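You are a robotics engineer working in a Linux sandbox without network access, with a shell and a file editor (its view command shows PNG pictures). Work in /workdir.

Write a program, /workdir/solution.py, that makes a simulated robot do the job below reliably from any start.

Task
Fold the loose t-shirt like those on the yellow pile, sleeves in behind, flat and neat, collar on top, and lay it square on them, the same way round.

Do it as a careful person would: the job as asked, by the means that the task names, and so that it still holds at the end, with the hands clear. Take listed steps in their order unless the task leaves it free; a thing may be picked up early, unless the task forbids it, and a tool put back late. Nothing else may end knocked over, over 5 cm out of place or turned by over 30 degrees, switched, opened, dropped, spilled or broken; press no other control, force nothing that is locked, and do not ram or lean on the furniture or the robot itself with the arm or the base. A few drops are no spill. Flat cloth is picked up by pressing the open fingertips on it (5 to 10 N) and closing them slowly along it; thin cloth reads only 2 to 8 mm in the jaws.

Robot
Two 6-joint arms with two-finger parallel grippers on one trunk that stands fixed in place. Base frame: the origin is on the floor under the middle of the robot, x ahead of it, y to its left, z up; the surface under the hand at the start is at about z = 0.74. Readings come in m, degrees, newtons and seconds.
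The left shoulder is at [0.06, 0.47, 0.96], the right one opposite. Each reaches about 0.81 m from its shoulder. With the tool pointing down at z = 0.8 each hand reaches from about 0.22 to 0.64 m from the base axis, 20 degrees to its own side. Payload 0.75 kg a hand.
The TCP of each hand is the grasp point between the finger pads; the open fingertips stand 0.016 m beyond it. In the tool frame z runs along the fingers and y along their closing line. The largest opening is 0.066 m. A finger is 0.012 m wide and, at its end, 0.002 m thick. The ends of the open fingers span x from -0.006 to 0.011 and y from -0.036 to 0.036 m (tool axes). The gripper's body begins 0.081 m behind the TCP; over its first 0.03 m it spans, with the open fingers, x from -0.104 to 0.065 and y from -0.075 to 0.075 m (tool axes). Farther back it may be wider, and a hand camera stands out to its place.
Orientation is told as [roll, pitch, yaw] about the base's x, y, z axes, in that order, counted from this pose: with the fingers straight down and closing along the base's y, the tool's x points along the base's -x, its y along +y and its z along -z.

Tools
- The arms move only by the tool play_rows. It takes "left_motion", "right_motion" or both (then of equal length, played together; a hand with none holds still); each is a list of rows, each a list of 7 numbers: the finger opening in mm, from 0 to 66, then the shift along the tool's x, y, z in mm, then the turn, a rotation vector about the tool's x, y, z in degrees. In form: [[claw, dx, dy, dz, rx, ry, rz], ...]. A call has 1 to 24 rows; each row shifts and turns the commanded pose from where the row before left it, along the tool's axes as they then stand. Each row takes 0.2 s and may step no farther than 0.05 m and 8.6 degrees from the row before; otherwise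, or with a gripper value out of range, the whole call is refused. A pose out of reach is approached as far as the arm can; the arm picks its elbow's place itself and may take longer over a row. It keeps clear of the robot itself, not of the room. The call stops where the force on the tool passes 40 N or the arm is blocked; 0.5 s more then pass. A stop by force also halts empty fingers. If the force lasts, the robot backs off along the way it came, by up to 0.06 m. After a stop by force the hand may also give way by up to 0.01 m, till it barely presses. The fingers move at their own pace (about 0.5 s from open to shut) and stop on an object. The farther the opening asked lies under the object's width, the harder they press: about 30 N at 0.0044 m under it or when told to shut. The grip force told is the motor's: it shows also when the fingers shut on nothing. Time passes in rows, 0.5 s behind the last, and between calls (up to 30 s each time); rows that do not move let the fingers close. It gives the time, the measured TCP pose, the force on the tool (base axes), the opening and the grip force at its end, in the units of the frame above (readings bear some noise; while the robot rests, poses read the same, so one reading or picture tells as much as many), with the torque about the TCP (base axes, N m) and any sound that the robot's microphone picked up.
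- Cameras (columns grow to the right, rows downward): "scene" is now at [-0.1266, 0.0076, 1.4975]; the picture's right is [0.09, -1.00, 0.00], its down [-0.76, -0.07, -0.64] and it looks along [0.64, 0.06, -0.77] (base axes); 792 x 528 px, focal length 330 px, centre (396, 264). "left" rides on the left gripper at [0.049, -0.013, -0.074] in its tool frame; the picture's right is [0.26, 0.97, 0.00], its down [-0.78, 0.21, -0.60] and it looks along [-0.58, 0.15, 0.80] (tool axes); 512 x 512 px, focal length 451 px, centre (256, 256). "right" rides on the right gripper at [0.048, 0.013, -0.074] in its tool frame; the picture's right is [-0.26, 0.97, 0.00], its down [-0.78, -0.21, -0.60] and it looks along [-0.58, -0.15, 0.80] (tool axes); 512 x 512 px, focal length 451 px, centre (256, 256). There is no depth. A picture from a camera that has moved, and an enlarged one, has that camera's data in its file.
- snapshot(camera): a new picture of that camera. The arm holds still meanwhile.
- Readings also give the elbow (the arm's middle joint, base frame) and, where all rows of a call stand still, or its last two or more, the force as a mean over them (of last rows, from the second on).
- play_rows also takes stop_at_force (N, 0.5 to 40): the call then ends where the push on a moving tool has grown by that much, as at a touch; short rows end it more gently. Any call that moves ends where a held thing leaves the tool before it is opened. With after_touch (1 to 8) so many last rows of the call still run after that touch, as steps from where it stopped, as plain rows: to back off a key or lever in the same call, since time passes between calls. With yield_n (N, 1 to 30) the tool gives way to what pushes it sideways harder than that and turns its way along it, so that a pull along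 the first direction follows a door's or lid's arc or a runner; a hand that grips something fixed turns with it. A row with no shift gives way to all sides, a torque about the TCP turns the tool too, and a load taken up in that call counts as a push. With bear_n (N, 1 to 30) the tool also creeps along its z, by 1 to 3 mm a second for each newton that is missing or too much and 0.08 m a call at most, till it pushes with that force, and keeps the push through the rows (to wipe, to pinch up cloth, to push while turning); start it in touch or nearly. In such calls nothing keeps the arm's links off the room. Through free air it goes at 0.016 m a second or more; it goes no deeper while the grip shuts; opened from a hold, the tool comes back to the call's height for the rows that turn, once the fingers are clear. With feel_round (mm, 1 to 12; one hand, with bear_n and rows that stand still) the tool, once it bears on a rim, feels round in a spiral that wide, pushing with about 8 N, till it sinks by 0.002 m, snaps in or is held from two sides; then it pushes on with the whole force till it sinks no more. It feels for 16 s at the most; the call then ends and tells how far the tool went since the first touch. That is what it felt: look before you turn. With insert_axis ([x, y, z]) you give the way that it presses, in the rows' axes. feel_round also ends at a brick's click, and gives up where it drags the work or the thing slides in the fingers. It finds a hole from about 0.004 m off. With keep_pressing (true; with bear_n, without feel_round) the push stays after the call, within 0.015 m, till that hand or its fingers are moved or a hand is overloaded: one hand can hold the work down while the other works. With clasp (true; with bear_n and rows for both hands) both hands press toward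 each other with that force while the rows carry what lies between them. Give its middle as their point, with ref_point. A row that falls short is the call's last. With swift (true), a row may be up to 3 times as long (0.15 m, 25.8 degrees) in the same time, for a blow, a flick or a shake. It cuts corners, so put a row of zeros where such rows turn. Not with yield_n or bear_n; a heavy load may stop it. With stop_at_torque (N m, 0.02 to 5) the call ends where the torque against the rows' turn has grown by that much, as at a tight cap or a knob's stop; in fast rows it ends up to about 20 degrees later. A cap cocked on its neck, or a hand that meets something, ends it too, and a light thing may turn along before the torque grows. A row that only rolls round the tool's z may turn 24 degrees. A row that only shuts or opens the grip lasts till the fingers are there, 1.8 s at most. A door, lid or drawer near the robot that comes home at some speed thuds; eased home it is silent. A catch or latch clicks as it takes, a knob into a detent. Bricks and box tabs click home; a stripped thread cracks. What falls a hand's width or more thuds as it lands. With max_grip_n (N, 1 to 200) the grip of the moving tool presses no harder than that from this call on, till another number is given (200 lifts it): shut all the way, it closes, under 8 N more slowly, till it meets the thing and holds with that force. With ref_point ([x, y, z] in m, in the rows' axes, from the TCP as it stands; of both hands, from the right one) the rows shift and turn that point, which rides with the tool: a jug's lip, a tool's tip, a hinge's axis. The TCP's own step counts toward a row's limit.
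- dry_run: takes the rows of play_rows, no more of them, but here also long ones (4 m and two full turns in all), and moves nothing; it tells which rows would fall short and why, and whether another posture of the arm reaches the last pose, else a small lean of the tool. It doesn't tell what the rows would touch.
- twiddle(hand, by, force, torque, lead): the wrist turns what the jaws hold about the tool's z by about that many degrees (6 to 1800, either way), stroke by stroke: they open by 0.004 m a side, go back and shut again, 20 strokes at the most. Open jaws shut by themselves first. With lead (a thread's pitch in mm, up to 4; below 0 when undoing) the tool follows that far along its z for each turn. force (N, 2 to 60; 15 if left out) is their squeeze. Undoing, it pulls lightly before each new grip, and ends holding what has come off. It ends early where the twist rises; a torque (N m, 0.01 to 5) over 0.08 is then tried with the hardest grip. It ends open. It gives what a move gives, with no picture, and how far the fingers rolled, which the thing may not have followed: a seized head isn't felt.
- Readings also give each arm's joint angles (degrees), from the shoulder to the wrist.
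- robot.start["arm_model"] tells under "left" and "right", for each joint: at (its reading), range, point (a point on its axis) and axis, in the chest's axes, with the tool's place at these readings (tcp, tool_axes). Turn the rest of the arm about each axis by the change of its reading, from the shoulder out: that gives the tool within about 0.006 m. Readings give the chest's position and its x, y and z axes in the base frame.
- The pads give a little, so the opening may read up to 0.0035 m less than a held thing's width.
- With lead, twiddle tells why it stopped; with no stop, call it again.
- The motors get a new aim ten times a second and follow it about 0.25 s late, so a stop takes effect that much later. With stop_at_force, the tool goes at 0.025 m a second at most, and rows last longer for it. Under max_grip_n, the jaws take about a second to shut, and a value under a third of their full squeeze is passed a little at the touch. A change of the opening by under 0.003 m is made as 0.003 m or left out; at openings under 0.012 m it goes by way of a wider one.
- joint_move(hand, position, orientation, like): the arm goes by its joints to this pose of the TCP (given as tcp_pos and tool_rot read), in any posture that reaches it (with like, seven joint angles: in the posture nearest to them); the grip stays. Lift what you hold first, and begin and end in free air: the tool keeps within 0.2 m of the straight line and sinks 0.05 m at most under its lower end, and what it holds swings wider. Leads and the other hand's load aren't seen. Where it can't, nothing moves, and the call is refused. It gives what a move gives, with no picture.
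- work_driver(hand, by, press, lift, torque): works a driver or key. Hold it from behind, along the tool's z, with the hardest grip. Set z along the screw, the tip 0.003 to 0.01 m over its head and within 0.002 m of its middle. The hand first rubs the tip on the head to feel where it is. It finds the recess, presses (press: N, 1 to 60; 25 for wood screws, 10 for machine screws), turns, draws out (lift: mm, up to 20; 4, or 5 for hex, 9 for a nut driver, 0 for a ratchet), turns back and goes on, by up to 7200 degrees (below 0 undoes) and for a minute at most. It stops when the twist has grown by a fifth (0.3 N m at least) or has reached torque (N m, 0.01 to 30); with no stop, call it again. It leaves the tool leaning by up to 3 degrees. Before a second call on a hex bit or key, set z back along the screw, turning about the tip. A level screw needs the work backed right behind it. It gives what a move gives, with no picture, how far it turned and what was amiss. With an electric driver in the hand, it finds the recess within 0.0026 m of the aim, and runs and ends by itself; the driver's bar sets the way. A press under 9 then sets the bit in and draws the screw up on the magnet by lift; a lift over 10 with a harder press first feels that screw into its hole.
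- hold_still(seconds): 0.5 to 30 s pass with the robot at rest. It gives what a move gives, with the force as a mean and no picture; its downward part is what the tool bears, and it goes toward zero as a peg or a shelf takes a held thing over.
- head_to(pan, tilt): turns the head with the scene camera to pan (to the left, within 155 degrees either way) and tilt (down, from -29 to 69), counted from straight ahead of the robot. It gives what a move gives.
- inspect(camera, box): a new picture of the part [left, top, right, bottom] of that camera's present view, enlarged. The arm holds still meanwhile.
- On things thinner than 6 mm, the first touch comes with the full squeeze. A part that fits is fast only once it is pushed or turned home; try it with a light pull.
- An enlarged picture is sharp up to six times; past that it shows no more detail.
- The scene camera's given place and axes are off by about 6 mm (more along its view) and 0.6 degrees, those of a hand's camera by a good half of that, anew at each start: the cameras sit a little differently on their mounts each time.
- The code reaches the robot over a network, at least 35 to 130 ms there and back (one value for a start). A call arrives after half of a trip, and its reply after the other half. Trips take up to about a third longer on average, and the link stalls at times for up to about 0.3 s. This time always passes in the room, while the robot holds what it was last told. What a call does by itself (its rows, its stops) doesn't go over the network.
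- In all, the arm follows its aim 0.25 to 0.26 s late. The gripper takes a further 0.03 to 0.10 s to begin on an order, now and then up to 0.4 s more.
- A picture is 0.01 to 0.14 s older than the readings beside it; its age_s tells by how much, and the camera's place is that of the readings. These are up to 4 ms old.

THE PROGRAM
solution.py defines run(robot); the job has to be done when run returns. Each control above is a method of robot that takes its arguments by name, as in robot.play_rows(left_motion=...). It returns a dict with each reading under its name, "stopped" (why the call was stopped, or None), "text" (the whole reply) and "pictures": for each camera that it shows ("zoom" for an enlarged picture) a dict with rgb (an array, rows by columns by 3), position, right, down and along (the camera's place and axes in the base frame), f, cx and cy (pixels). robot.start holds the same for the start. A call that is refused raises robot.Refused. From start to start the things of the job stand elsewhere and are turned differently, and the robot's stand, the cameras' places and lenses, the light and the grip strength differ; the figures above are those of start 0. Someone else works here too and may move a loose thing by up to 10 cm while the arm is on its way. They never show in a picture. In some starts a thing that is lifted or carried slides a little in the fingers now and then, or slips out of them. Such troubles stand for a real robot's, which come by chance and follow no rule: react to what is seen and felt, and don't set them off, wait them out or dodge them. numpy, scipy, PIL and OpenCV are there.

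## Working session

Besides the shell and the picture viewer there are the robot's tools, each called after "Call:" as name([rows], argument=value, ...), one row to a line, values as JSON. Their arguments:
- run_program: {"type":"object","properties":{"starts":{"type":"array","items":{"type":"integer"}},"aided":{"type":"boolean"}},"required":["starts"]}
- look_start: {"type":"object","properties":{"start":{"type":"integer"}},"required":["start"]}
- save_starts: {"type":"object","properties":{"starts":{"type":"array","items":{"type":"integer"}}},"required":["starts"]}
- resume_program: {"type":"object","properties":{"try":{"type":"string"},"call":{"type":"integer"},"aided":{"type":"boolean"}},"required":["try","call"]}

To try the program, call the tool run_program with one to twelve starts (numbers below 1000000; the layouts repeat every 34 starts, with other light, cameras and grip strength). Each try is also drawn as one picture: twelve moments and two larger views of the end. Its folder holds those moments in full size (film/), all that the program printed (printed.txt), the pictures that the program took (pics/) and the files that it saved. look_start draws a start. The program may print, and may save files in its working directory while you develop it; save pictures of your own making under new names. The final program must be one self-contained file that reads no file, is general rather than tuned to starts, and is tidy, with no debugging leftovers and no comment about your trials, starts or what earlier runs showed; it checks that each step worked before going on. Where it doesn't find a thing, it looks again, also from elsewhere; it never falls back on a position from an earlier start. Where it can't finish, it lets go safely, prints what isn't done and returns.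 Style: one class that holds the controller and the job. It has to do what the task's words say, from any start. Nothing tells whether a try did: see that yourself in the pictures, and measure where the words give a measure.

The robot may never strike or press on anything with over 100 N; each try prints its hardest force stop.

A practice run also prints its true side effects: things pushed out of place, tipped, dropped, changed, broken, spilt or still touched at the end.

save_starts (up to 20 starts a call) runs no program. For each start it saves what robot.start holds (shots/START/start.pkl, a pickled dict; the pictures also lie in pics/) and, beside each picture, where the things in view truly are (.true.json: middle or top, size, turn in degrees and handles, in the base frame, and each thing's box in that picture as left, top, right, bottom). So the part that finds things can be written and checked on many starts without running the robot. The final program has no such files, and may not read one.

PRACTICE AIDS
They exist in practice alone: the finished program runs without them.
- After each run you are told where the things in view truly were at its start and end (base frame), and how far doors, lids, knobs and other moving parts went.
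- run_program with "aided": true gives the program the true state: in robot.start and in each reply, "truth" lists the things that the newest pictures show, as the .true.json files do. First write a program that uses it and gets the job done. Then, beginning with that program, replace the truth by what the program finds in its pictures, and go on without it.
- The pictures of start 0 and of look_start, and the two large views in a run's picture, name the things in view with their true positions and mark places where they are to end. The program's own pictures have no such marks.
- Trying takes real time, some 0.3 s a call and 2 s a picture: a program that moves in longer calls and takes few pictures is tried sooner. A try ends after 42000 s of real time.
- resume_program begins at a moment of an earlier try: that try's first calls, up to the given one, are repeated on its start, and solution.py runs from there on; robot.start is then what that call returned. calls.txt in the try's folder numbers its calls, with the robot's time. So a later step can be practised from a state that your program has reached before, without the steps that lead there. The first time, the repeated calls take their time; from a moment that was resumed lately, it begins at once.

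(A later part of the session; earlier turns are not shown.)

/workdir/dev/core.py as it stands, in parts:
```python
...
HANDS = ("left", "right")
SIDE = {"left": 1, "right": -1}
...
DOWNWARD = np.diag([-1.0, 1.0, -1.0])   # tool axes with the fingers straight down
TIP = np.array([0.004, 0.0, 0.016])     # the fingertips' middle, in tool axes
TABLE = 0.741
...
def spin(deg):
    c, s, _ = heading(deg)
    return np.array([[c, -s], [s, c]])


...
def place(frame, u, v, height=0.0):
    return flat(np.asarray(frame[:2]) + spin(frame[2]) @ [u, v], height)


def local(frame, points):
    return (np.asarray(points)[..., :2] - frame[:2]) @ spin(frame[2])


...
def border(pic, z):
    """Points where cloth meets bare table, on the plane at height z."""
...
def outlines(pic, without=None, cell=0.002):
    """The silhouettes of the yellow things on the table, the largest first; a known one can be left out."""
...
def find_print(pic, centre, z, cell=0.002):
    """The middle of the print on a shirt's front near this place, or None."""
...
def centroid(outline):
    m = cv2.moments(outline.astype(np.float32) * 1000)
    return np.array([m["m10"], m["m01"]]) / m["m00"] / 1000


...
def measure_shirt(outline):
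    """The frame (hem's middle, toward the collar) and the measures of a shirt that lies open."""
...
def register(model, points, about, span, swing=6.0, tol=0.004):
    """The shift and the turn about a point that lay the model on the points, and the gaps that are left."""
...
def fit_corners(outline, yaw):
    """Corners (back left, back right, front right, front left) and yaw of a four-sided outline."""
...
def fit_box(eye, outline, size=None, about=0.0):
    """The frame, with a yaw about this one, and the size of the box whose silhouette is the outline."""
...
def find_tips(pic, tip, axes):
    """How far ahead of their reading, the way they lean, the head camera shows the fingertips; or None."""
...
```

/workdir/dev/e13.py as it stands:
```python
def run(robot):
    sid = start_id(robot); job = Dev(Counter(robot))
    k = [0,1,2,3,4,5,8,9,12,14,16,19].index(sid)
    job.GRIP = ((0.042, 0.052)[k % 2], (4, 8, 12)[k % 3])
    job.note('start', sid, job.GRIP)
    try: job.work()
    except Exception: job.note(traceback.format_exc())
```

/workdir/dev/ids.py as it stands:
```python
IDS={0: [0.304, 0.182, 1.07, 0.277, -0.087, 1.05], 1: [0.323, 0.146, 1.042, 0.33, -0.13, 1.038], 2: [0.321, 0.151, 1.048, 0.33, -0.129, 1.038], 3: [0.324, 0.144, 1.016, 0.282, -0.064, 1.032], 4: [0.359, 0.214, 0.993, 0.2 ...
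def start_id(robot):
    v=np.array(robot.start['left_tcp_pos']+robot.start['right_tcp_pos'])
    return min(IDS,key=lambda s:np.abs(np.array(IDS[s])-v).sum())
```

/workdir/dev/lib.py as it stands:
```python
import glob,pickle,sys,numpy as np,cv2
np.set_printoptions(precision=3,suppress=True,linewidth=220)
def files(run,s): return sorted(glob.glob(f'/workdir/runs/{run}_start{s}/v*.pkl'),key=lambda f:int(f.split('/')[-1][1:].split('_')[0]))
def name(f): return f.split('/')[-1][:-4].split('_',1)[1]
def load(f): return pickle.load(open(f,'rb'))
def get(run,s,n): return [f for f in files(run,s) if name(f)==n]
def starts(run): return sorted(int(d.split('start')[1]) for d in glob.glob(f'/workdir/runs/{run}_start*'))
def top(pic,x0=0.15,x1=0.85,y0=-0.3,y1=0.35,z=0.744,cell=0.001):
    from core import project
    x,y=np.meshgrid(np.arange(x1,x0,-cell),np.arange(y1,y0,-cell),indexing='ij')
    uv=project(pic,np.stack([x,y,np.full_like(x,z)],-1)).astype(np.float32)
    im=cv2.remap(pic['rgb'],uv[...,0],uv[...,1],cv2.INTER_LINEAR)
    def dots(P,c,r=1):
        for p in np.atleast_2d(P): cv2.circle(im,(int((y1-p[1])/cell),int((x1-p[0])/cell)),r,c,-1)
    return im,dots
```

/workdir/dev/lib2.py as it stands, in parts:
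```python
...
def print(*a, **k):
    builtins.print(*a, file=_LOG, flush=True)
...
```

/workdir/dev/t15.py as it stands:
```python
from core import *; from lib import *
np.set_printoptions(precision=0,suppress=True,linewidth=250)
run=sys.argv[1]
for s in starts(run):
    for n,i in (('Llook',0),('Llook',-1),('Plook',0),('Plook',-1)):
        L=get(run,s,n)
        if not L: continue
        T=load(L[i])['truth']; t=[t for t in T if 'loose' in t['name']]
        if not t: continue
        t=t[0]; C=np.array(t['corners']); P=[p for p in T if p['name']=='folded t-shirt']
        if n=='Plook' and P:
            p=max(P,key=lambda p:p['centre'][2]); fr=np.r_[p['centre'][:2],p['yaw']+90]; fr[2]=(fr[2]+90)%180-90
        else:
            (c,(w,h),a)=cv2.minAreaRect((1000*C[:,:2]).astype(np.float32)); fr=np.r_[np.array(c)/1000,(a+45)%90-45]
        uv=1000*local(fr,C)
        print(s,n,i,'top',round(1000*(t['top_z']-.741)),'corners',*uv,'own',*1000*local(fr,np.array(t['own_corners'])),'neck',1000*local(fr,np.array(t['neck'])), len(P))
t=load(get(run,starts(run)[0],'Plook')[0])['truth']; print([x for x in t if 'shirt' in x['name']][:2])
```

View /workdir/view/a.png

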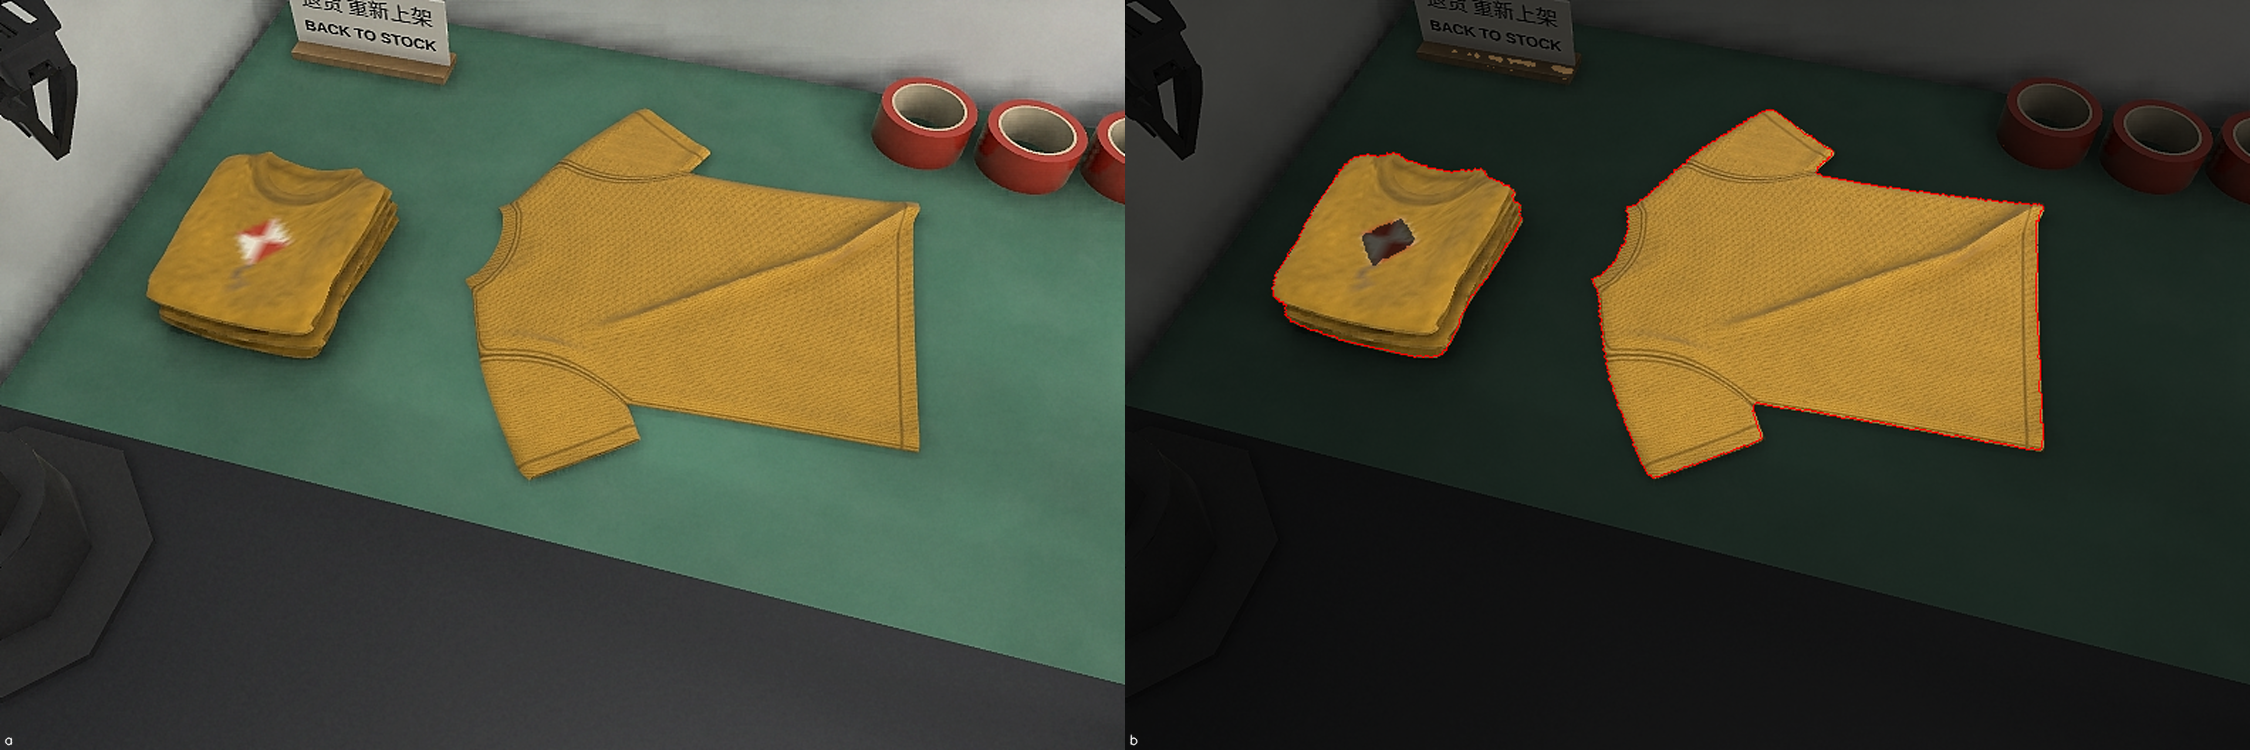

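```bash
cd /workdir/dev; cat > t27.py <<'E'
from lib import *; from core import *
np.set_printoptions(precision=1,suppress=True,linewidth=200)
def outl(d):
    eye=d['pic']['position']; t=[t for t in d['truth'] if 'loose' in t['name']][0]
    o=min(outlines(d['pic'])[:2],key=lambda o:np.linalg.norm(centroid(o)-t['centre'][:2])); return eye[:2]+(o-eye[:2])*(1-0.003/(eye[2]-TABLE)),t
R={}
for run in ('013','014'):
  for s in starts(run):
    A=[load(f) for f in get(run,s,'Alook')]; o,t=outl(A[0]); fr,sh=measure_shirt(o); off=fr[:2]-np.mean(t['corners'][:2],0)[:2]
    L=[(d,0) for d in A[1:4] if [t for t in d['truth'] if 'loose' in t['name']][0].get('open',1)][:1 if s!=5 else 2]+[(load(f),1) for f in get(run,s,'Blook')[:2]]
    for d,folded in L:
        o,t=outl(d)
        model=sh['outline'].copy()
        if folded: model[:,1]=np.minimum(model[:,1],sh['half']*(.525+.025*model[:,0]/sh['length']))
        about=centroid(o); origin=about-spin(90)@centroid(model); pts=origin+model[folded*model[:,1]<=0]@spin(90).T
        for tol in (.004,.008,.015):
            shift,angle,gaps=register(o,pts[::4],about,0.024,30,tol); f=np.r_[(origin-about-shift)@spin(angle)+about,90-angle]
            c=np.array(t['corners'])[:,:2]+off; e=[]
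            for side in ((1,-1) if not folded else (-1,)):
                for p in (place(f,0,side*sh['half']),place(f,*(sh['cuff']*[1,side]))): e.append(np.linalg.norm(c-p[:2],axis=1).min())
            R.setdefault((folded,tol),[]).append(1000*max(e))
for k,v in R.items(): print(k,len(v),np.percentile(v,[50,80,95,100]))
E
time python3 t27.py
```

```text
(0, 0.004) 26 [12.9 19.1 28.  34.6]
(0, 0.008) 26 [11.8 15.9 22.3 27.8]
(0, 0.015) 26 [11.8 15.9 18.9 22. ]
(1, 0.004) 46 [10.  13.9 18.  23.9]
(1, 0.008) 46 [ 9.9 14.1 21.2 23.9]
(1, 0.015) 46 [ 9.9 14.1 18.  23.9]
real	1m30.511s
user	1m14.604s
sys	0m1.964s
```

```bash
cd /workdir/dev; cat > t28.py <<'E'
from lib import *; from core import *
np.set_printoptions(precision=0,suppress=True,linewidth=200)
def pose(r,h):
    ax=Rotation.from_euler("xyz",r[h+"_tool_rot"],degrees=True).as_matrix()@DOWNWARD
    return r[h+'_tcp_pos']+ax@TIP,ax
run=sys.argv[1]
for s in starts(run):
    H=get(run,s,'Hheld')
    if len(H)<2: continue
    a,b=load(H[-2]),load(H[-1]); c,yaw=fit_corners(a['outline'],0); fr=np.r_[c.mean(0),yaw]; o=[]
    for d in (a,b):
        u,v=local(fr,border(d['pic'],TABLE+.006)).T; k=(abs(v)<.13)&(u<.2); top=u[k].max(); k&=(u>top-.1)&(u<top-.035)
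        o.append(1000*np.array([np.median(v[k&(v>.05)]) if (k&(v>.05)).any() else 0,np.median(v[k&(v<-.05)]) if (k&(v<-.05)).any() else 0]))
    t=[]
    for h in HANDS:
        tip,ax=pose(b['read'],h); e=find_tips(b['pic'],tip,ax); t.append(np.nan if e is None else 1000*(local(fr,tip)[1]-SIDE[h]*(e-.003)))
    print(s,'shoulders',o[0],o[1],'tips',np.array(t))
E
python3 t28.py 014 2>/dev/null; python3 rows.py 014 400 2,9,14,19 'Hheld:-2@0.46,0,0.78,0.2' 'Hheld:-1@0.51,0,0.76,0.15' 4
```

```text
0 shoulders [ 86. -82.] [ 86. -83.] tips [ 58. -59.]
1 shoulders [ 91. -89.] [ 91. -89.] tips [ 59. -56.]
2 shoulders [ 84. -95.] [ 84. -96.] tips [ 58. -55.]
3 shoulders [ 86. -91.] [ 86. -93.] tips [ 56. -64.]
4 shoulders [ 86. -81.] [ 87. -87.] tips [ 78. -74.]
8 shoulders [ 87. -96.] [ 86. -97.] tips [ 69. -61.]
9 shoulders [ 84. -99.] [ 84. -99.] tips [ 75. -73.]
12 shoulders [ 88. -90.] [ 89. -91.] tips [ 61. -56.]
14 shoulders [ 87. -97.] [ 88. -98.] tips [ 60. -56.]
16 shoulders [ 83. -97.] [ 85. -97.] tips [ 65. -61.]
19 shoulders [ 87. -87.] [ 90. -87.] tips [ 72. -60.]
```

View /workdir/view/a.png

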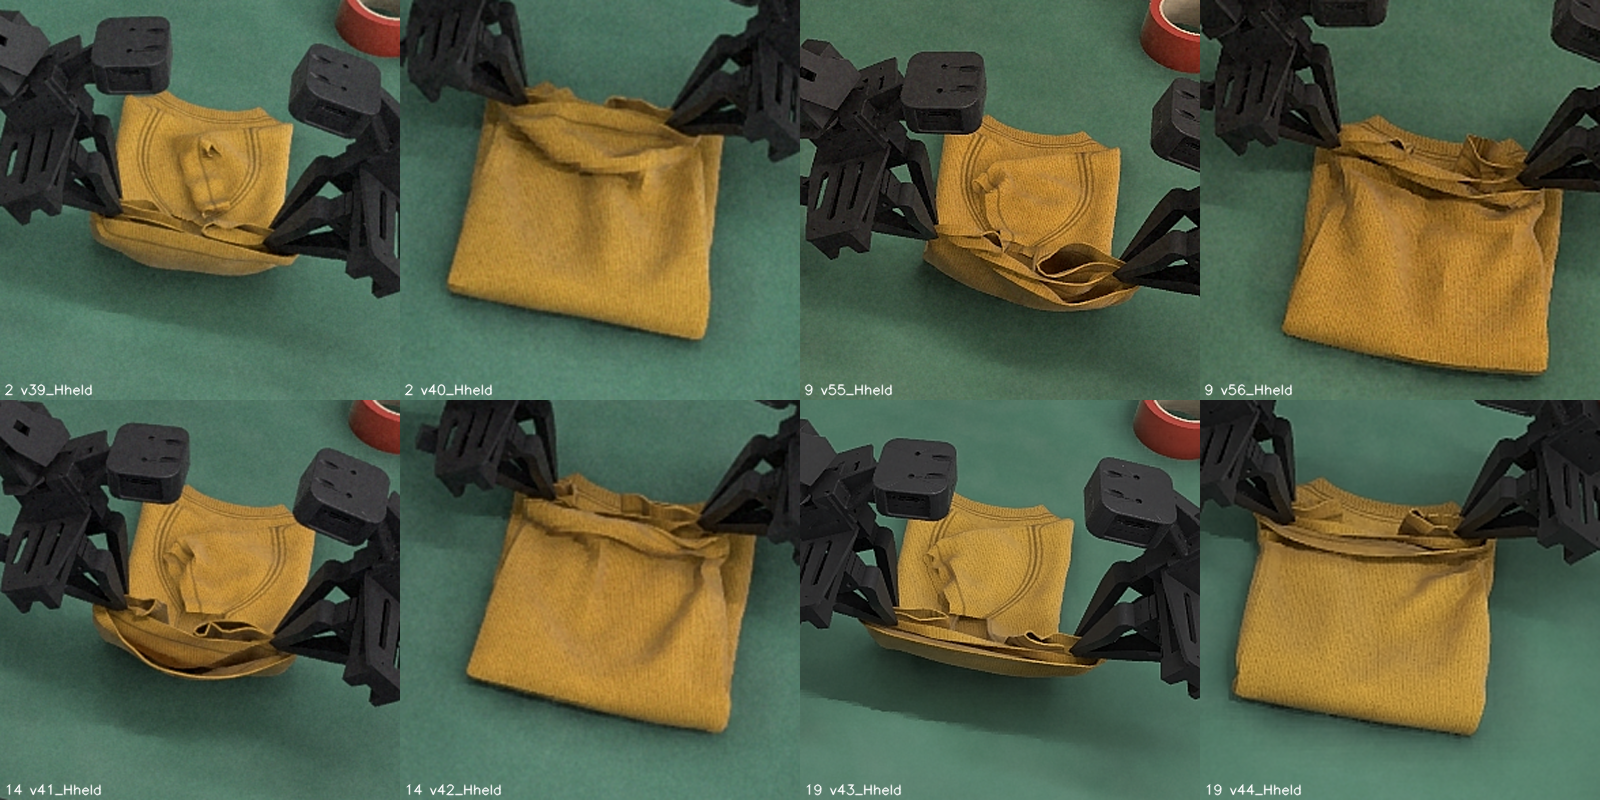

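```bash
cd /workdir/dev; cat > t29.py <<'E'
from lib import *; from core import *
np.set_printoptions(precision=0,suppress=True,linewidth=200)
def pose(r,h):
    ax=Rotation.from_euler("xyz",r[h+"_tool_rot"],degrees=True).as_matrix()@DOWNWARD
    return r[h+'_tcp_pos']+ax@TIP,ax
run=sys.argv[1]
for s in starts(run):
    for f in get(run,s,'Llift'):
        d=load(f); c,yaw=fit_corners(d['outline'],0); T=np.array([pose(d['read'],h)[0] for h in HANDS]); fr=np.r_[T.mean(0)[:2],yaw]
        u,v=local(fr,border(d['pic'],T[:,2].mean())).T; k=(abs(v)<.115)&(u>-.2)&(u<.05)
        print(s,[round(1000*np.percentile(u[k&(v*g>.04)],3)) if (k&(v*g>.04)).any() else None for g in (1,-1)],round(1000*np.percentile(u[k],3)),'h',1000*(T[:,2]-TABLE),[round(1000*d['read'][h+'_finger_gap'],1) for h in HANDS])
E
python3 t29.py 014; python3 t15.py 014 2>/dev/null | sed 's/\. */ /g; s/  */ /g' | grep -E "^(1|2|14) .*Plook 0"; python3 - <<'E'
from lib import *; from core import *
np.set_printoptions(precision=0,suppress=True,linewidth=200)
for s in (1,2,14):
    a=load(get('014',s,'Llook')[-1]); b=load(get('014',s,'Plook')[0]); h=load(get('014',s,'Llast')[-1])
    o=max(outlines(a['pic'])[:2],key=lambda o:centroid(o)[1]); fr,size=fit_box(a['pic']['position'],o)
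    f=lambda p: None if p is None else 1000*local(fr,p)
    T=b['truth']; t=[t for t in T if 'loose' in t['name']][0]; P=[p for p in T if p['name']=='folded t-shirt']; p=max(P,key=lambda p:p['centre'][2]); tf=np.r_[p['centre'][:2],(p['yaw']+180)%180-90]
    print(s,'pile print',f(find_print(a['pic'],fr,TABLE+.063)),'held',f(find_print(h['pic'],fr,TABLE+.093)),'laid',f(find_print(b['pic'],fr,TABLE+.085)),'neck',1000*local(tf,np.array(t['neck'])),'corners',1000*local(tf,np.array(t['corners'])).ravel(),'centre',1000*local(tf,np.array(t['centre'])),'fit-true',1000*local(tf,fr),round(fr[2]-tf[2]))
print(t,p)
E
grep -a -h '^miss' ../runs/014_start{1,2,14}/log.txt
```

```text
0 [-14, -44] -100 h [89. 99.] [3.8, 3.2]
1 [-21, -23] -23 h [83. 95.] [7.0, 6.4]
2 [-45, -32] -47 h [ 78. 104.] [2.0, 5.0]
3 [-91, -27] -101 h [90. 99.] [3.8, 6.4]
4 [-101, -97] -110 h [91. 98.] [3.4, 2.2]
8 [-103, -32] -102 h [90. 99.] [1.5, 2.1]
9 [-97, -47] -108 h [90. 99.] [2.4, 6.5]
12 [-119, -112] -117 h [ 93. 116.] [2.2, 0.8]
14 [-23, -22] -23 h [ 83. 100.] [5.5, 3.6]
16 [-34, -107] -108 h [ 87. 107.] [4.5, 1.9]
1 Plook 0 top 101 corners [-86 -81 ] [ 116 -100 ] [139 64 ] [-58 93 ] own [126 3 ] [122 -49 ] [45 43 ] [ 34 -63 ] neck [114 -20 ] 2
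2 Plook 0 top 117 corners [-97 -89 ] [ 97 -89 ] [60 89 ] [-96 75 ] own [31 21 ] [105 -43 ] [14 39 ] [12 -2 ] neck [67 15 ] 0
14 Plook 0 top 101 corners [-99 -91 ] [ 99 -91 ] [99 67 ] [-96 91 ] own [79 -4 ] [ 98 -46 ] [ 7 48 ] [ 6 -48 ] neck [84 5 ] 0
1 pile print [-16.   1.] held [2. 0.] laid [6. 3.] neck [114. -20.] corners [ -86.  -81.  116. -100.  139.   64.  -58.   93.] centre [19. -5.] fit-true [ 12. -13.] -2
miss [0.362 0.173] u 35.0 [43.6 -0.1]
miss [0.382 0.169] u 65.0 [23.  -0.3]
miss [0.404 0.166] u 87.99780480308247 [ 0.519 -1.868]
miss [0.362 0.184] u 35.0 [ 44.8 -24.1]
miss [0.395 0.164] u 65.0 [ 9.3 -9.3]
miss [0.401 0.155] u 74.29004515542793 [ 1.905 -1.762]
miss [0.362 0.169] u 35.0 [ 45.9 -25.2]
miss [0.388 0.148] u 65.0 [17.2 -8.8]
miss [0.401 0.137] u 82.19171452618959 [ 2.063 -0.477]Traceback (most recent call last):
  File "<stdin>", line 7, in <module>
ValueError: max() iterable argument is empty
```

```bash
cd /workdir/dev; ls; wc -l core.py job.py devlog.py ids.py e13.py; cat core.py
```

```text
cat.py
core.py
core10.py
core13.py
core6.py
core8.py
core9.py
crop.py
devlog.py
devlog8.py
e1.py
e10.py
e11.py
e12.py
e13.py
e2.py
e3.py
e4.py
e5.py
e6.py
e7.py
e8.py
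e9.py
fake.py
fake2.py
fake3.py
geo.py
ids.py
ik.py
job.py
job10.py
job11.py
job13.py
job6.py
job7.py
job8.py
job9.py
lib.py
lib2.py
mont.py
rows.py
show.py
t1.py
t10.py
t11.py
t12.py
t13.py
t14.py
t15.py
t16.py
t17.py
t18.py
t19.py
t2.py
t20.py
t21.py
t22.py
t23.py
t24.py
t25.py
t26.py
t27.py
t28.py
t29.py
t3.py
t4.py
t5.py
t6.py
t7.py
t8.py
t9.py
vis.py
  337 core.py
  614 job.py
   40 devlog.py
    4 ids.py
    7 e13.py
 1002 total
"""Fold the loose t-shirt and lay it on the pile of folded ones."""
from dataclasses import dataclass
from itertools import permutations

import cv2
import numpy as np
from scipy.optimize import least_squares
from scipy.spatial import cKDTree
from scipy.spatial.transform import Rotation

HANDS = ("left", "right")
SIDE = {"left": 1, "right": -1}
SHOULDER = {"left": np.array([0.06, 0.47, 0.96]), "right": np.array([0.06, -0.47, 0.96])}
UP = np.array([0.0, 0.0, 1.0])
DOWNWARD = np.diag([-1.0, 1.0, -1.0])   # tool axes with the fingers straight down
TIP = np.array([0.004, 0.0, 0.016])     # the fingertips' middle, in tool axes
TABLE = 0.741


# Geometry. A frame is (x, y, yaw) on the table; in it, u runs along the yaw and v to its left.

def heading(deg):
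    return np.array([np.cos(np.radians(deg)), np.sin(np.radians(deg)), 0.0])


def spin(deg):
    c, s, _ = heading(deg)
    return np.array([[c, -s], [s, c]])


def unit(v):
    return v / np.linalg.norm(v)


def flat(p, height=0.0):
    return np.array([p[0], p[1], TABLE + height])


def place(frame, u, v, height=0.0):
    return flat(np.asarray(frame[:2]) + spin(frame[2]) @ [u, v], height)


def local(frame, points):
    return (np.asarray(points)[..., :2] - frame[:2]) @ spin(frame[2])


def curve(points, share):
    """A point of the Bezier curve with these control points."""
    while len(points) > 1:
        points = [a + share * (b - a) for a, b in zip(points, points[1:])]
    return points[0]


def veer(frame, length, swing):
    """The frame after it has gone sideways, to its left, along an arc."""
    chord = length * np.sinc(swing / 360) * heading(frame[2] + 90 + swing / 2)
    return frame + chord + swing * UP


def first_arc(frame, goal):
    """Length and swing of the first of up to three gentle arcs that take a frame sideways to the goal."""
    count = min(int(np.hypot(*(goal - frame)[:2]) / 0.125) + 1, 3)

    def misfit(x):
        end, cramped = frame, []
        for length, bend in x.reshape(-1, 2):
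            end = veer(end, length, 560 * bend * length)
            cramped.append(2 * max(0.18 - place(end, -0.04, -0.225)[0], 0))     # the pushing hand, by the trunk
        return np.r_[(end - goal) * [1, 1, 0.001], cramped, 0.002 * x[1::2], 0.1 * np.diff(x[::2])]

    length, bend = least_squares(misfit, [0.08, 0] * count, bounds=([0, -1] * count, [0.16, 1] * count)).x[:2]
    return length, 560 * bend * length


def turn(axis, deg):
    return Rotation.from_rotvec(unit(np.asarray(axis, float)) * np.radians(deg)).as_matrix()


def twist(a, b):
    """The rotation vector, in a's axes, that takes orientation a to b."""
    return Rotation.from_matrix(a.T @ b).as_rotvec()


def blend(a, b, share):
    return a @ Rotation.from_rotvec(twist(a, b) * share).as_matrix()


def tool(yaw, lean=0.0):
    """Fingers down, closing across the yaw and leaning so that they point along it."""
    return turn(UP, yaw) @ turn([0, 1, 0], -lean) @ DOWNWARD


def away(hand, point):
    return unit(flat(point) - flat(SHOULDER[hand]))


def reaches(hand, tip, axes):
    wrist = tip - axes @ TIP - 0.2 * axes[:, 2] - SHOULDER[hand]
    out, up = np.hypot(*wrist[:2]), wrist[2]
    if up > 0.156 * out:
        return np.hypot(out, up) < 0.595
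    return out < 0.3 or np.hypot(out - 0.302, up - 0.047) < 0.293


def within_reach(hand, tip, axes):
    """The pose, leaned away from the shoulder as far as it takes to reach it, or else drawn in."""
    hinge = np.cross(tip - SHOULDER[hand], UP)
    while not reaches(hand, tip, axes) and -axes[2, 2] > np.cos(np.radians(57)):
        axes = turn(hinge, 1) @ axes
    tries = (tip - back * away(hand, tip) for back in np.arange(0, 0.15, 0.003))
    return next((t for t in tries if reaches(hand, t, axes)), tip), axes


def level(hand, tip, yaw, least=0):
    """Like leaned, but with both fingertips kept at one height."""
    way = np.sign((tip - SHOULDER[hand]) @ heading(yaw))
    tries = [tool(yaw, way * deg) for deg in range(least, 48)]
    return next((t for t in tries if reaches(hand, tip + 0.014 * away(hand, tip), t)), tries[-1])


# Pictures

def project(pic, points):
    d = np.asarray(points, float) - pic["position"]
    uv = np.stack([d @ pic["right"], d @ pic["down"]], -1) / (d @ pic["along"])[..., None]
    return pic["f"] * uv + [pic["cx"], pic["cy"]]


def ground(pic, uv, z):
    uv = (np.asarray(uv, float) - [pic["cx"], pic["cy"]]) / pic["f"]
    ray = pic["along"] + uv[..., :1] * pic["right"] + uv[..., 1:] * pic["down"]
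    return pic["position"] + ray * (z - pic["position"][2]) / np.minimum(ray[..., 2:], -1e-3)


def colours(rgb):
    """Masks of yellow cloth and of the green table."""
    r, g, b = cv2.split(cv2.GaussianBlur(rgb.astype(np.float32), (0, 0), 1.0) + 1)
    yellow = (b < 0.52 * r) & (b < 0.68 * g) & (g > 0.55 * r) & (g < 0.97 * r)
    green = (g > 1.12 * r) & (g > 0.95 * b)
    lit = np.maximum(r, g)
    bright = np.percentile(lit[yellow | green], 70) if (yellow | green).any() else 255
    return yellow & (lit > 0.4 * bright), green & (lit > 0.25 * bright)


def border(pic, z):
    """Points where cloth meets bare table, on the plane at height z."""
    k = np.ones((3, 3), np.uint8)
    yellow, green = (cv2.morphologyEx(m.astype(np.uint8), cv2.MORPH_OPEN, k, iterations=2)
                     for m in colours(pic["rgb"]))
    v, u = np.nonzero((yellow - cv2.erode(yellow, k)) & cv2.dilate(green, k, iterations=6))
    points = ground(pic, np.stack([u, v], -1), z)[:, :2]
    return points[np.unique(np.round(points / 0.002), axis=0, return_index=True)[1]]


def outlines(pic, without=None, cell=0.002):
    """The silhouettes of the yellow things on the table, the largest first; a known one can be left out."""
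    origin = np.array([0.14, -0.5])
    x, y = np.meshgrid(np.arange(origin[0], 0.9, cell), np.arange(origin[1], 0.8, cell))
    uv = project(pic, np.stack([x, y, np.full_like(x, TABLE)], -1)).astype(np.float32)
    mask = cv2.remap(colours(pic["rgb"])[0].astype(np.float32), uv[..., 0], uv[..., 1], cv2.INTER_LINEAR)
    mask = cv2.morphologyEx((mask > 0.5).astype(np.uint8), cv2.MORPH_CLOSE, np.ones((3, 3), np.uint8))
    if without is not None:
        for thickness in (cv2.FILLED, 5):
            cv2.drawContours(mask, [np.round((without - origin) / cell).astype(np.int32)], 0, 0, thickness)
    found = [c[:, 0] * cell + origin for c in cv2.findContours(mask, cv2.RETR_EXTERNAL, cv2.CHAIN_APPROX_NONE)[0]]
    return sorted((c for c in found if area(c) > 0.015), key=area, reverse=True)


def find_print(pic, centre, z, cell=0.002):
    """The middle of the print on a shirt's front near this place, or None."""
    steps = np.arange(-0.09, 0.09, cell)
    x, y = np.meshgrid(centre[0] + steps, centre[1] + steps)
    uv = project(pic, np.stack([x, y, np.full_like(x, z)], -1)).astype(np.float32)
    rgb = cv2.remap(pic["rgb"], uv[..., 0], uv[..., 1], cv2.INTER_LINEAR)
    yellow, green = colours(rgb)
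    if yellow.mean() < 0.3:
        return None
    ink = ~yellow & ~green & (rgb.max(2) > 0.75 * np.median(rgb.max(2)[yellow]))
    ink = cv2.morphologyEx(ink.astype(np.uint8), cv2.MORPH_OPEN, np.ones((3, 3), np.uint8))
    _, _, stats, middles = cv2.connectedComponentsWithStats(ink)
    sizes = stats[1:, cv2.CC_STAT_AREA] * cell ** 2
    if not len(sizes) or not 0.0005 < sizes.max() < 0.006:
        return None
    return centre[:2] + steps[0] + middles[1 + sizes.argmax()] * cell


def area(outline):
    return cv2.contourArea(outline.astype(np.float32))


def centroid(outline):
    m = cv2.moments(outline.astype(np.float32) * 1000)
    return np.array([m["m10"], m["m01"]]) / m["m00"] / 1000


def distances(points, others):
    return cKDTree(others).query(points)[0]


def measure_shirt(outline):
    """The frame (hem's middle, toward the collar) and the measures of a shirt that lies open."""
    middle = centroid(outline)
    tree = cKDTree(outline - middle)

    def lopsided(yaw):
        mirrored = ((outline[::3] - middle) @ spin(yaw) * [1, -1]) @ spin(yaw).T
        return np.minimum(tree.query(mirrored)[0], 0.03).mean()

    yaw = min(np.arange(0, 180, 2.0), key=lopsided)
    yaw = min(np.arange(yaw - 2, yaw + 2, 0.25), key=lopsided)
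    uv = (outline - middle) @ spin(yaw)
    if uv[np.argmax(np.abs(uv[:, 1])), 0] < 0:
        yaw, uv = yaw - 180, -uv
    hem = np.median(uv[(uv[:, 0] < 0) & (np.abs(uv[:, 1]) < 0.1), 0])
    uv = uv - [hem, 0]
    length = uv[:, 0].max()
    half = np.median(np.abs(uv[np.abs(uv[:, 0] / length - 0.28) < 0.18, 1]))
    cuff = np.mean([uv[np.argmax(s * uv[:, 1] + 0.25 * uv[:, 0])] * [1, s] for s in (1, -1)], 0)
    frame = np.r_[middle + spin(yaw) @ [hem, 0], yaw]
    return frame, dict(outline=uv, length=length, half=half, cuff=cuff, lopsided=lopsided(yaw))


def register(model, points, about, span, swing=6.0, tol=0.004):
    """The shift and the turn about a point that lay the model on the points, and the gaps that are left."""
    tree, seen = cKDTree(model - about), points - about

    def gaps(x):
        return tree.query((seen - x[:2]) @ spin(x[2]))[0]

    def cost(x):
        return np.minimum(gaps(x), 2 * tol).mean()

    grid = np.arange(-span, span + 1e-6, 0.004)
    starts = (np.array([x, y, a]) for x in grid for y in grid for a in np.arange(-swing, swing + 0.1, 6.0))
    best = min(starts, key=lambda x: cost(x) + 0.01 * np.hypot(*x[:2]))
    steps = np.array([[3, 0, 0], [0, 3, 0], [0, 0, 3000], [2, 2, 0], [2, -2, 0]]) / 1000
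    for scale in (1, 0.5, 0.25, 0.12):
        for _ in range(10):
            better = min([best, *(best + scale * steps), *(best - scale * steps)], key=cost)
            if better is best:
                break
            best = better
    return best[:2], best[2], gaps(best)


def fit_line(a, b):
    line = np.array([0.0, np.median(b)])
    for tol in (0.03, 0.015, 0.008, 0.004):
        line = np.polyfit(a, b, 1, w=1 / (1 + ((b - np.polyval(line, a)) / tol) ** 2))
    return line


def fit_corners(outline, yaw):
    """Corners (back left, back right, front right, front left) and yaw of a four-sided outline."""
    middle = centroid(outline)
    for _ in range(2):
        uv = (outline - middle) @ spin(yaw)
        low, high = np.percentile(uv, [4, 96], axis=0)
        n = (2 * uv - low - high) / (high - low)
        sides = [fit_line(*uv[(s * n[:, 1] > 0.3) & (np.abs(n[:, 0]) < 0.78)].T) for s in (1, -1)]
        ends = [fit_line(*uv[(s * n[:, 0] > 0.3) & (np.abs(n[:, 1]) < 0.7)].T[::-1]) for s in (-1, 1)]
        corners = []
        for side, end in ((sides[0], ends[0]), (sides[1], ends[0]), (sides[1], ends[1]), (sides[0], ends[1])):
            u = (end[0] * side[1] + end[1]) / (1 - end[0] * side[0])
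            corners.append(middle + spin(yaw) @ [u, np.polyval(side, u)])
        yaw += np.degrees(np.arctan((sides[0][0] + sides[1][0]) / 2))
    return np.array(corners), yaw


def box_gaps(eye, outline, frame, size):
    """How far the outline's points lie outside the silhouette of a box on the table."""
    length, width, height = size
    foot = np.array([place(frame, u * length, v * width)[:2] for u in (-0.5, 0.5) for v in (-0.5, 0.5)])
    top = eye[:2] + (foot - eye[:2]) * (eye[2] - TABLE) / (eye[2] - TABLE - height)
    points = np.vstack([foot, top])
    hull = points[cv2.convexHull(points.astype(np.float32), returnPoints=False)[:, 0]]
    edges = np.roll(hull, -1, 0) - hull
    normals = edges[:, ::-1] * [1, -1] / np.linalg.norm(edges, axis=1)[:, None]
    return (outline @ normals.T - (hull * normals).sum(1)).max(1)


def fit_box(eye, outline, size=None, about=0.0):
    """The frame, with a yaw about this one, and the size of the box whose silhouette is the outline."""
    middle = centroid(outline)
    guess = np.array([0.19, 0.17, 0.063] if size is None else size)
    trust = 2.0 if size is None else 30.0
    normals = (np.roll(outline, -5, 0) - np.roll(outline, 5, 0))[:, ::-1] * [1, -1]
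    normals *= np.sign(((outline - middle) * normals).sum(1, keepdims=True))
    foot = normals @ unit(eye[:2] - middle) > 0.2 * np.linalg.norm(normals, axis=1)
    weights = np.where(foot, 1.0, 0.3)

    def misfit(x):
        return np.r_[(weights * box_gaps(eye, outline, x[:3] * [1, 1, 300], x[3:]))[::2], (x[3:] - guess) * trust]

    fits = [least_squares(misfit, np.r_[middle, yaw / 300, guess], loss="soft_l1", f_scale=0.003)
            for yaw in (-60, -20, 20, 60)]
    best = min(fits, key=lambda fit: fit.cost)
    (x, y, yaw), size = best.x[:3] * [1, 1, 300], best.x[3:]
    if size[0] < size[1]:
        yaw, size = yaw + 90, size[[1, 0, 2]]
    return np.array([x, y, (yaw - about + 45) % 90 - 45 + about]), size


def mount_error(pic, tip, axes, gap):
    """How far right and down a hand camera sits off its stated place, by where the fingertips show."""
    r, g, b = cv2.split(cv2.GaussianBlur(pic["rgb"].astype(np.float32), (0, 0), 1.2))
    tint = np.maximum(r, g) - np.minimum(r, b)
    corners = np.array([tip + axes @ [0.007, s * gap / 2, 0.0] for s in (-1, 1)])
    offsets = []
    for uv, way in zip(project(pic, corners), ([0.6, -0.8], [-0.6, -0.8])):
        left, top = np.maximum(uv.astype(int) - 45, 0)
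        patch = tint[top:top + 90, left:left + 90]
        if not patch.size:
            return None
        low, middle, high = np.percentile(patch, [2, 45, 80])
        finger = (patch < low + 0.4 * (high - low)).astype(np.uint8)
        finger = np.argwhere(cv2.morphologyEx(finger, cv2.MORPH_OPEN, np.ones((3, 3), np.uint8)))[:, ::-1]
        if len(finger) < 50 or middle < low + 0.6 * (high - low):
            return None
        offsets.append(finger[np.argmax(finger @ way)] + [left, top] - uv)
    if np.linalg.norm(offsets[0] - offsets[1]) > 20 or np.abs(offsets).max() > 43:
        return None
    return -np.mean(offsets, 0) * ((tip - pic["position"]) @ pic["along"]) / pic["f"]


def find_tips(pic, tip, axes):
    """How far ahead of their reading, the way they lean, the head camera shows the fingertips; or None."""
    way = unit(axes[:, 2] * [1, 1, 0])
    ahead, aside = np.meshgrid(np.arange(-0.04, 0.035, 0.001), np.arange(-0.05, 0.05, 0.001))
    uv = project(pic, tip + ahead[..., None] * way + aside[..., None] * np.cross(UP, way)).astype(np.float32)
    smooth = cv2.GaussianBlur(pic["rgb"].astype(np.float32), (0, 0), 0.8)
    r, g, b = cv2.split(cv2.remap(smooth, uv[..., 0], uv[..., 1], cv2.INTER_LINEAR))
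    lit = np.maximum(r, g)
    grey = (lit - np.minimum(r, b) < 0.22 * lit + 4) & (lit < 0.6 * np.percentile(lit, 70))
    labels = cv2.connectedComponents(cv2.morphologyEx(grey.astype(np.uint8), cv2.MORPH_OPEN, np.ones((5, 5))))[1]
    fingers = np.isin(labels, np.setdiff1d(labels[:, 0], 0))
    return ahead[fingers].max() if fingers.any() and not fingers[:, -1].any() else None
```

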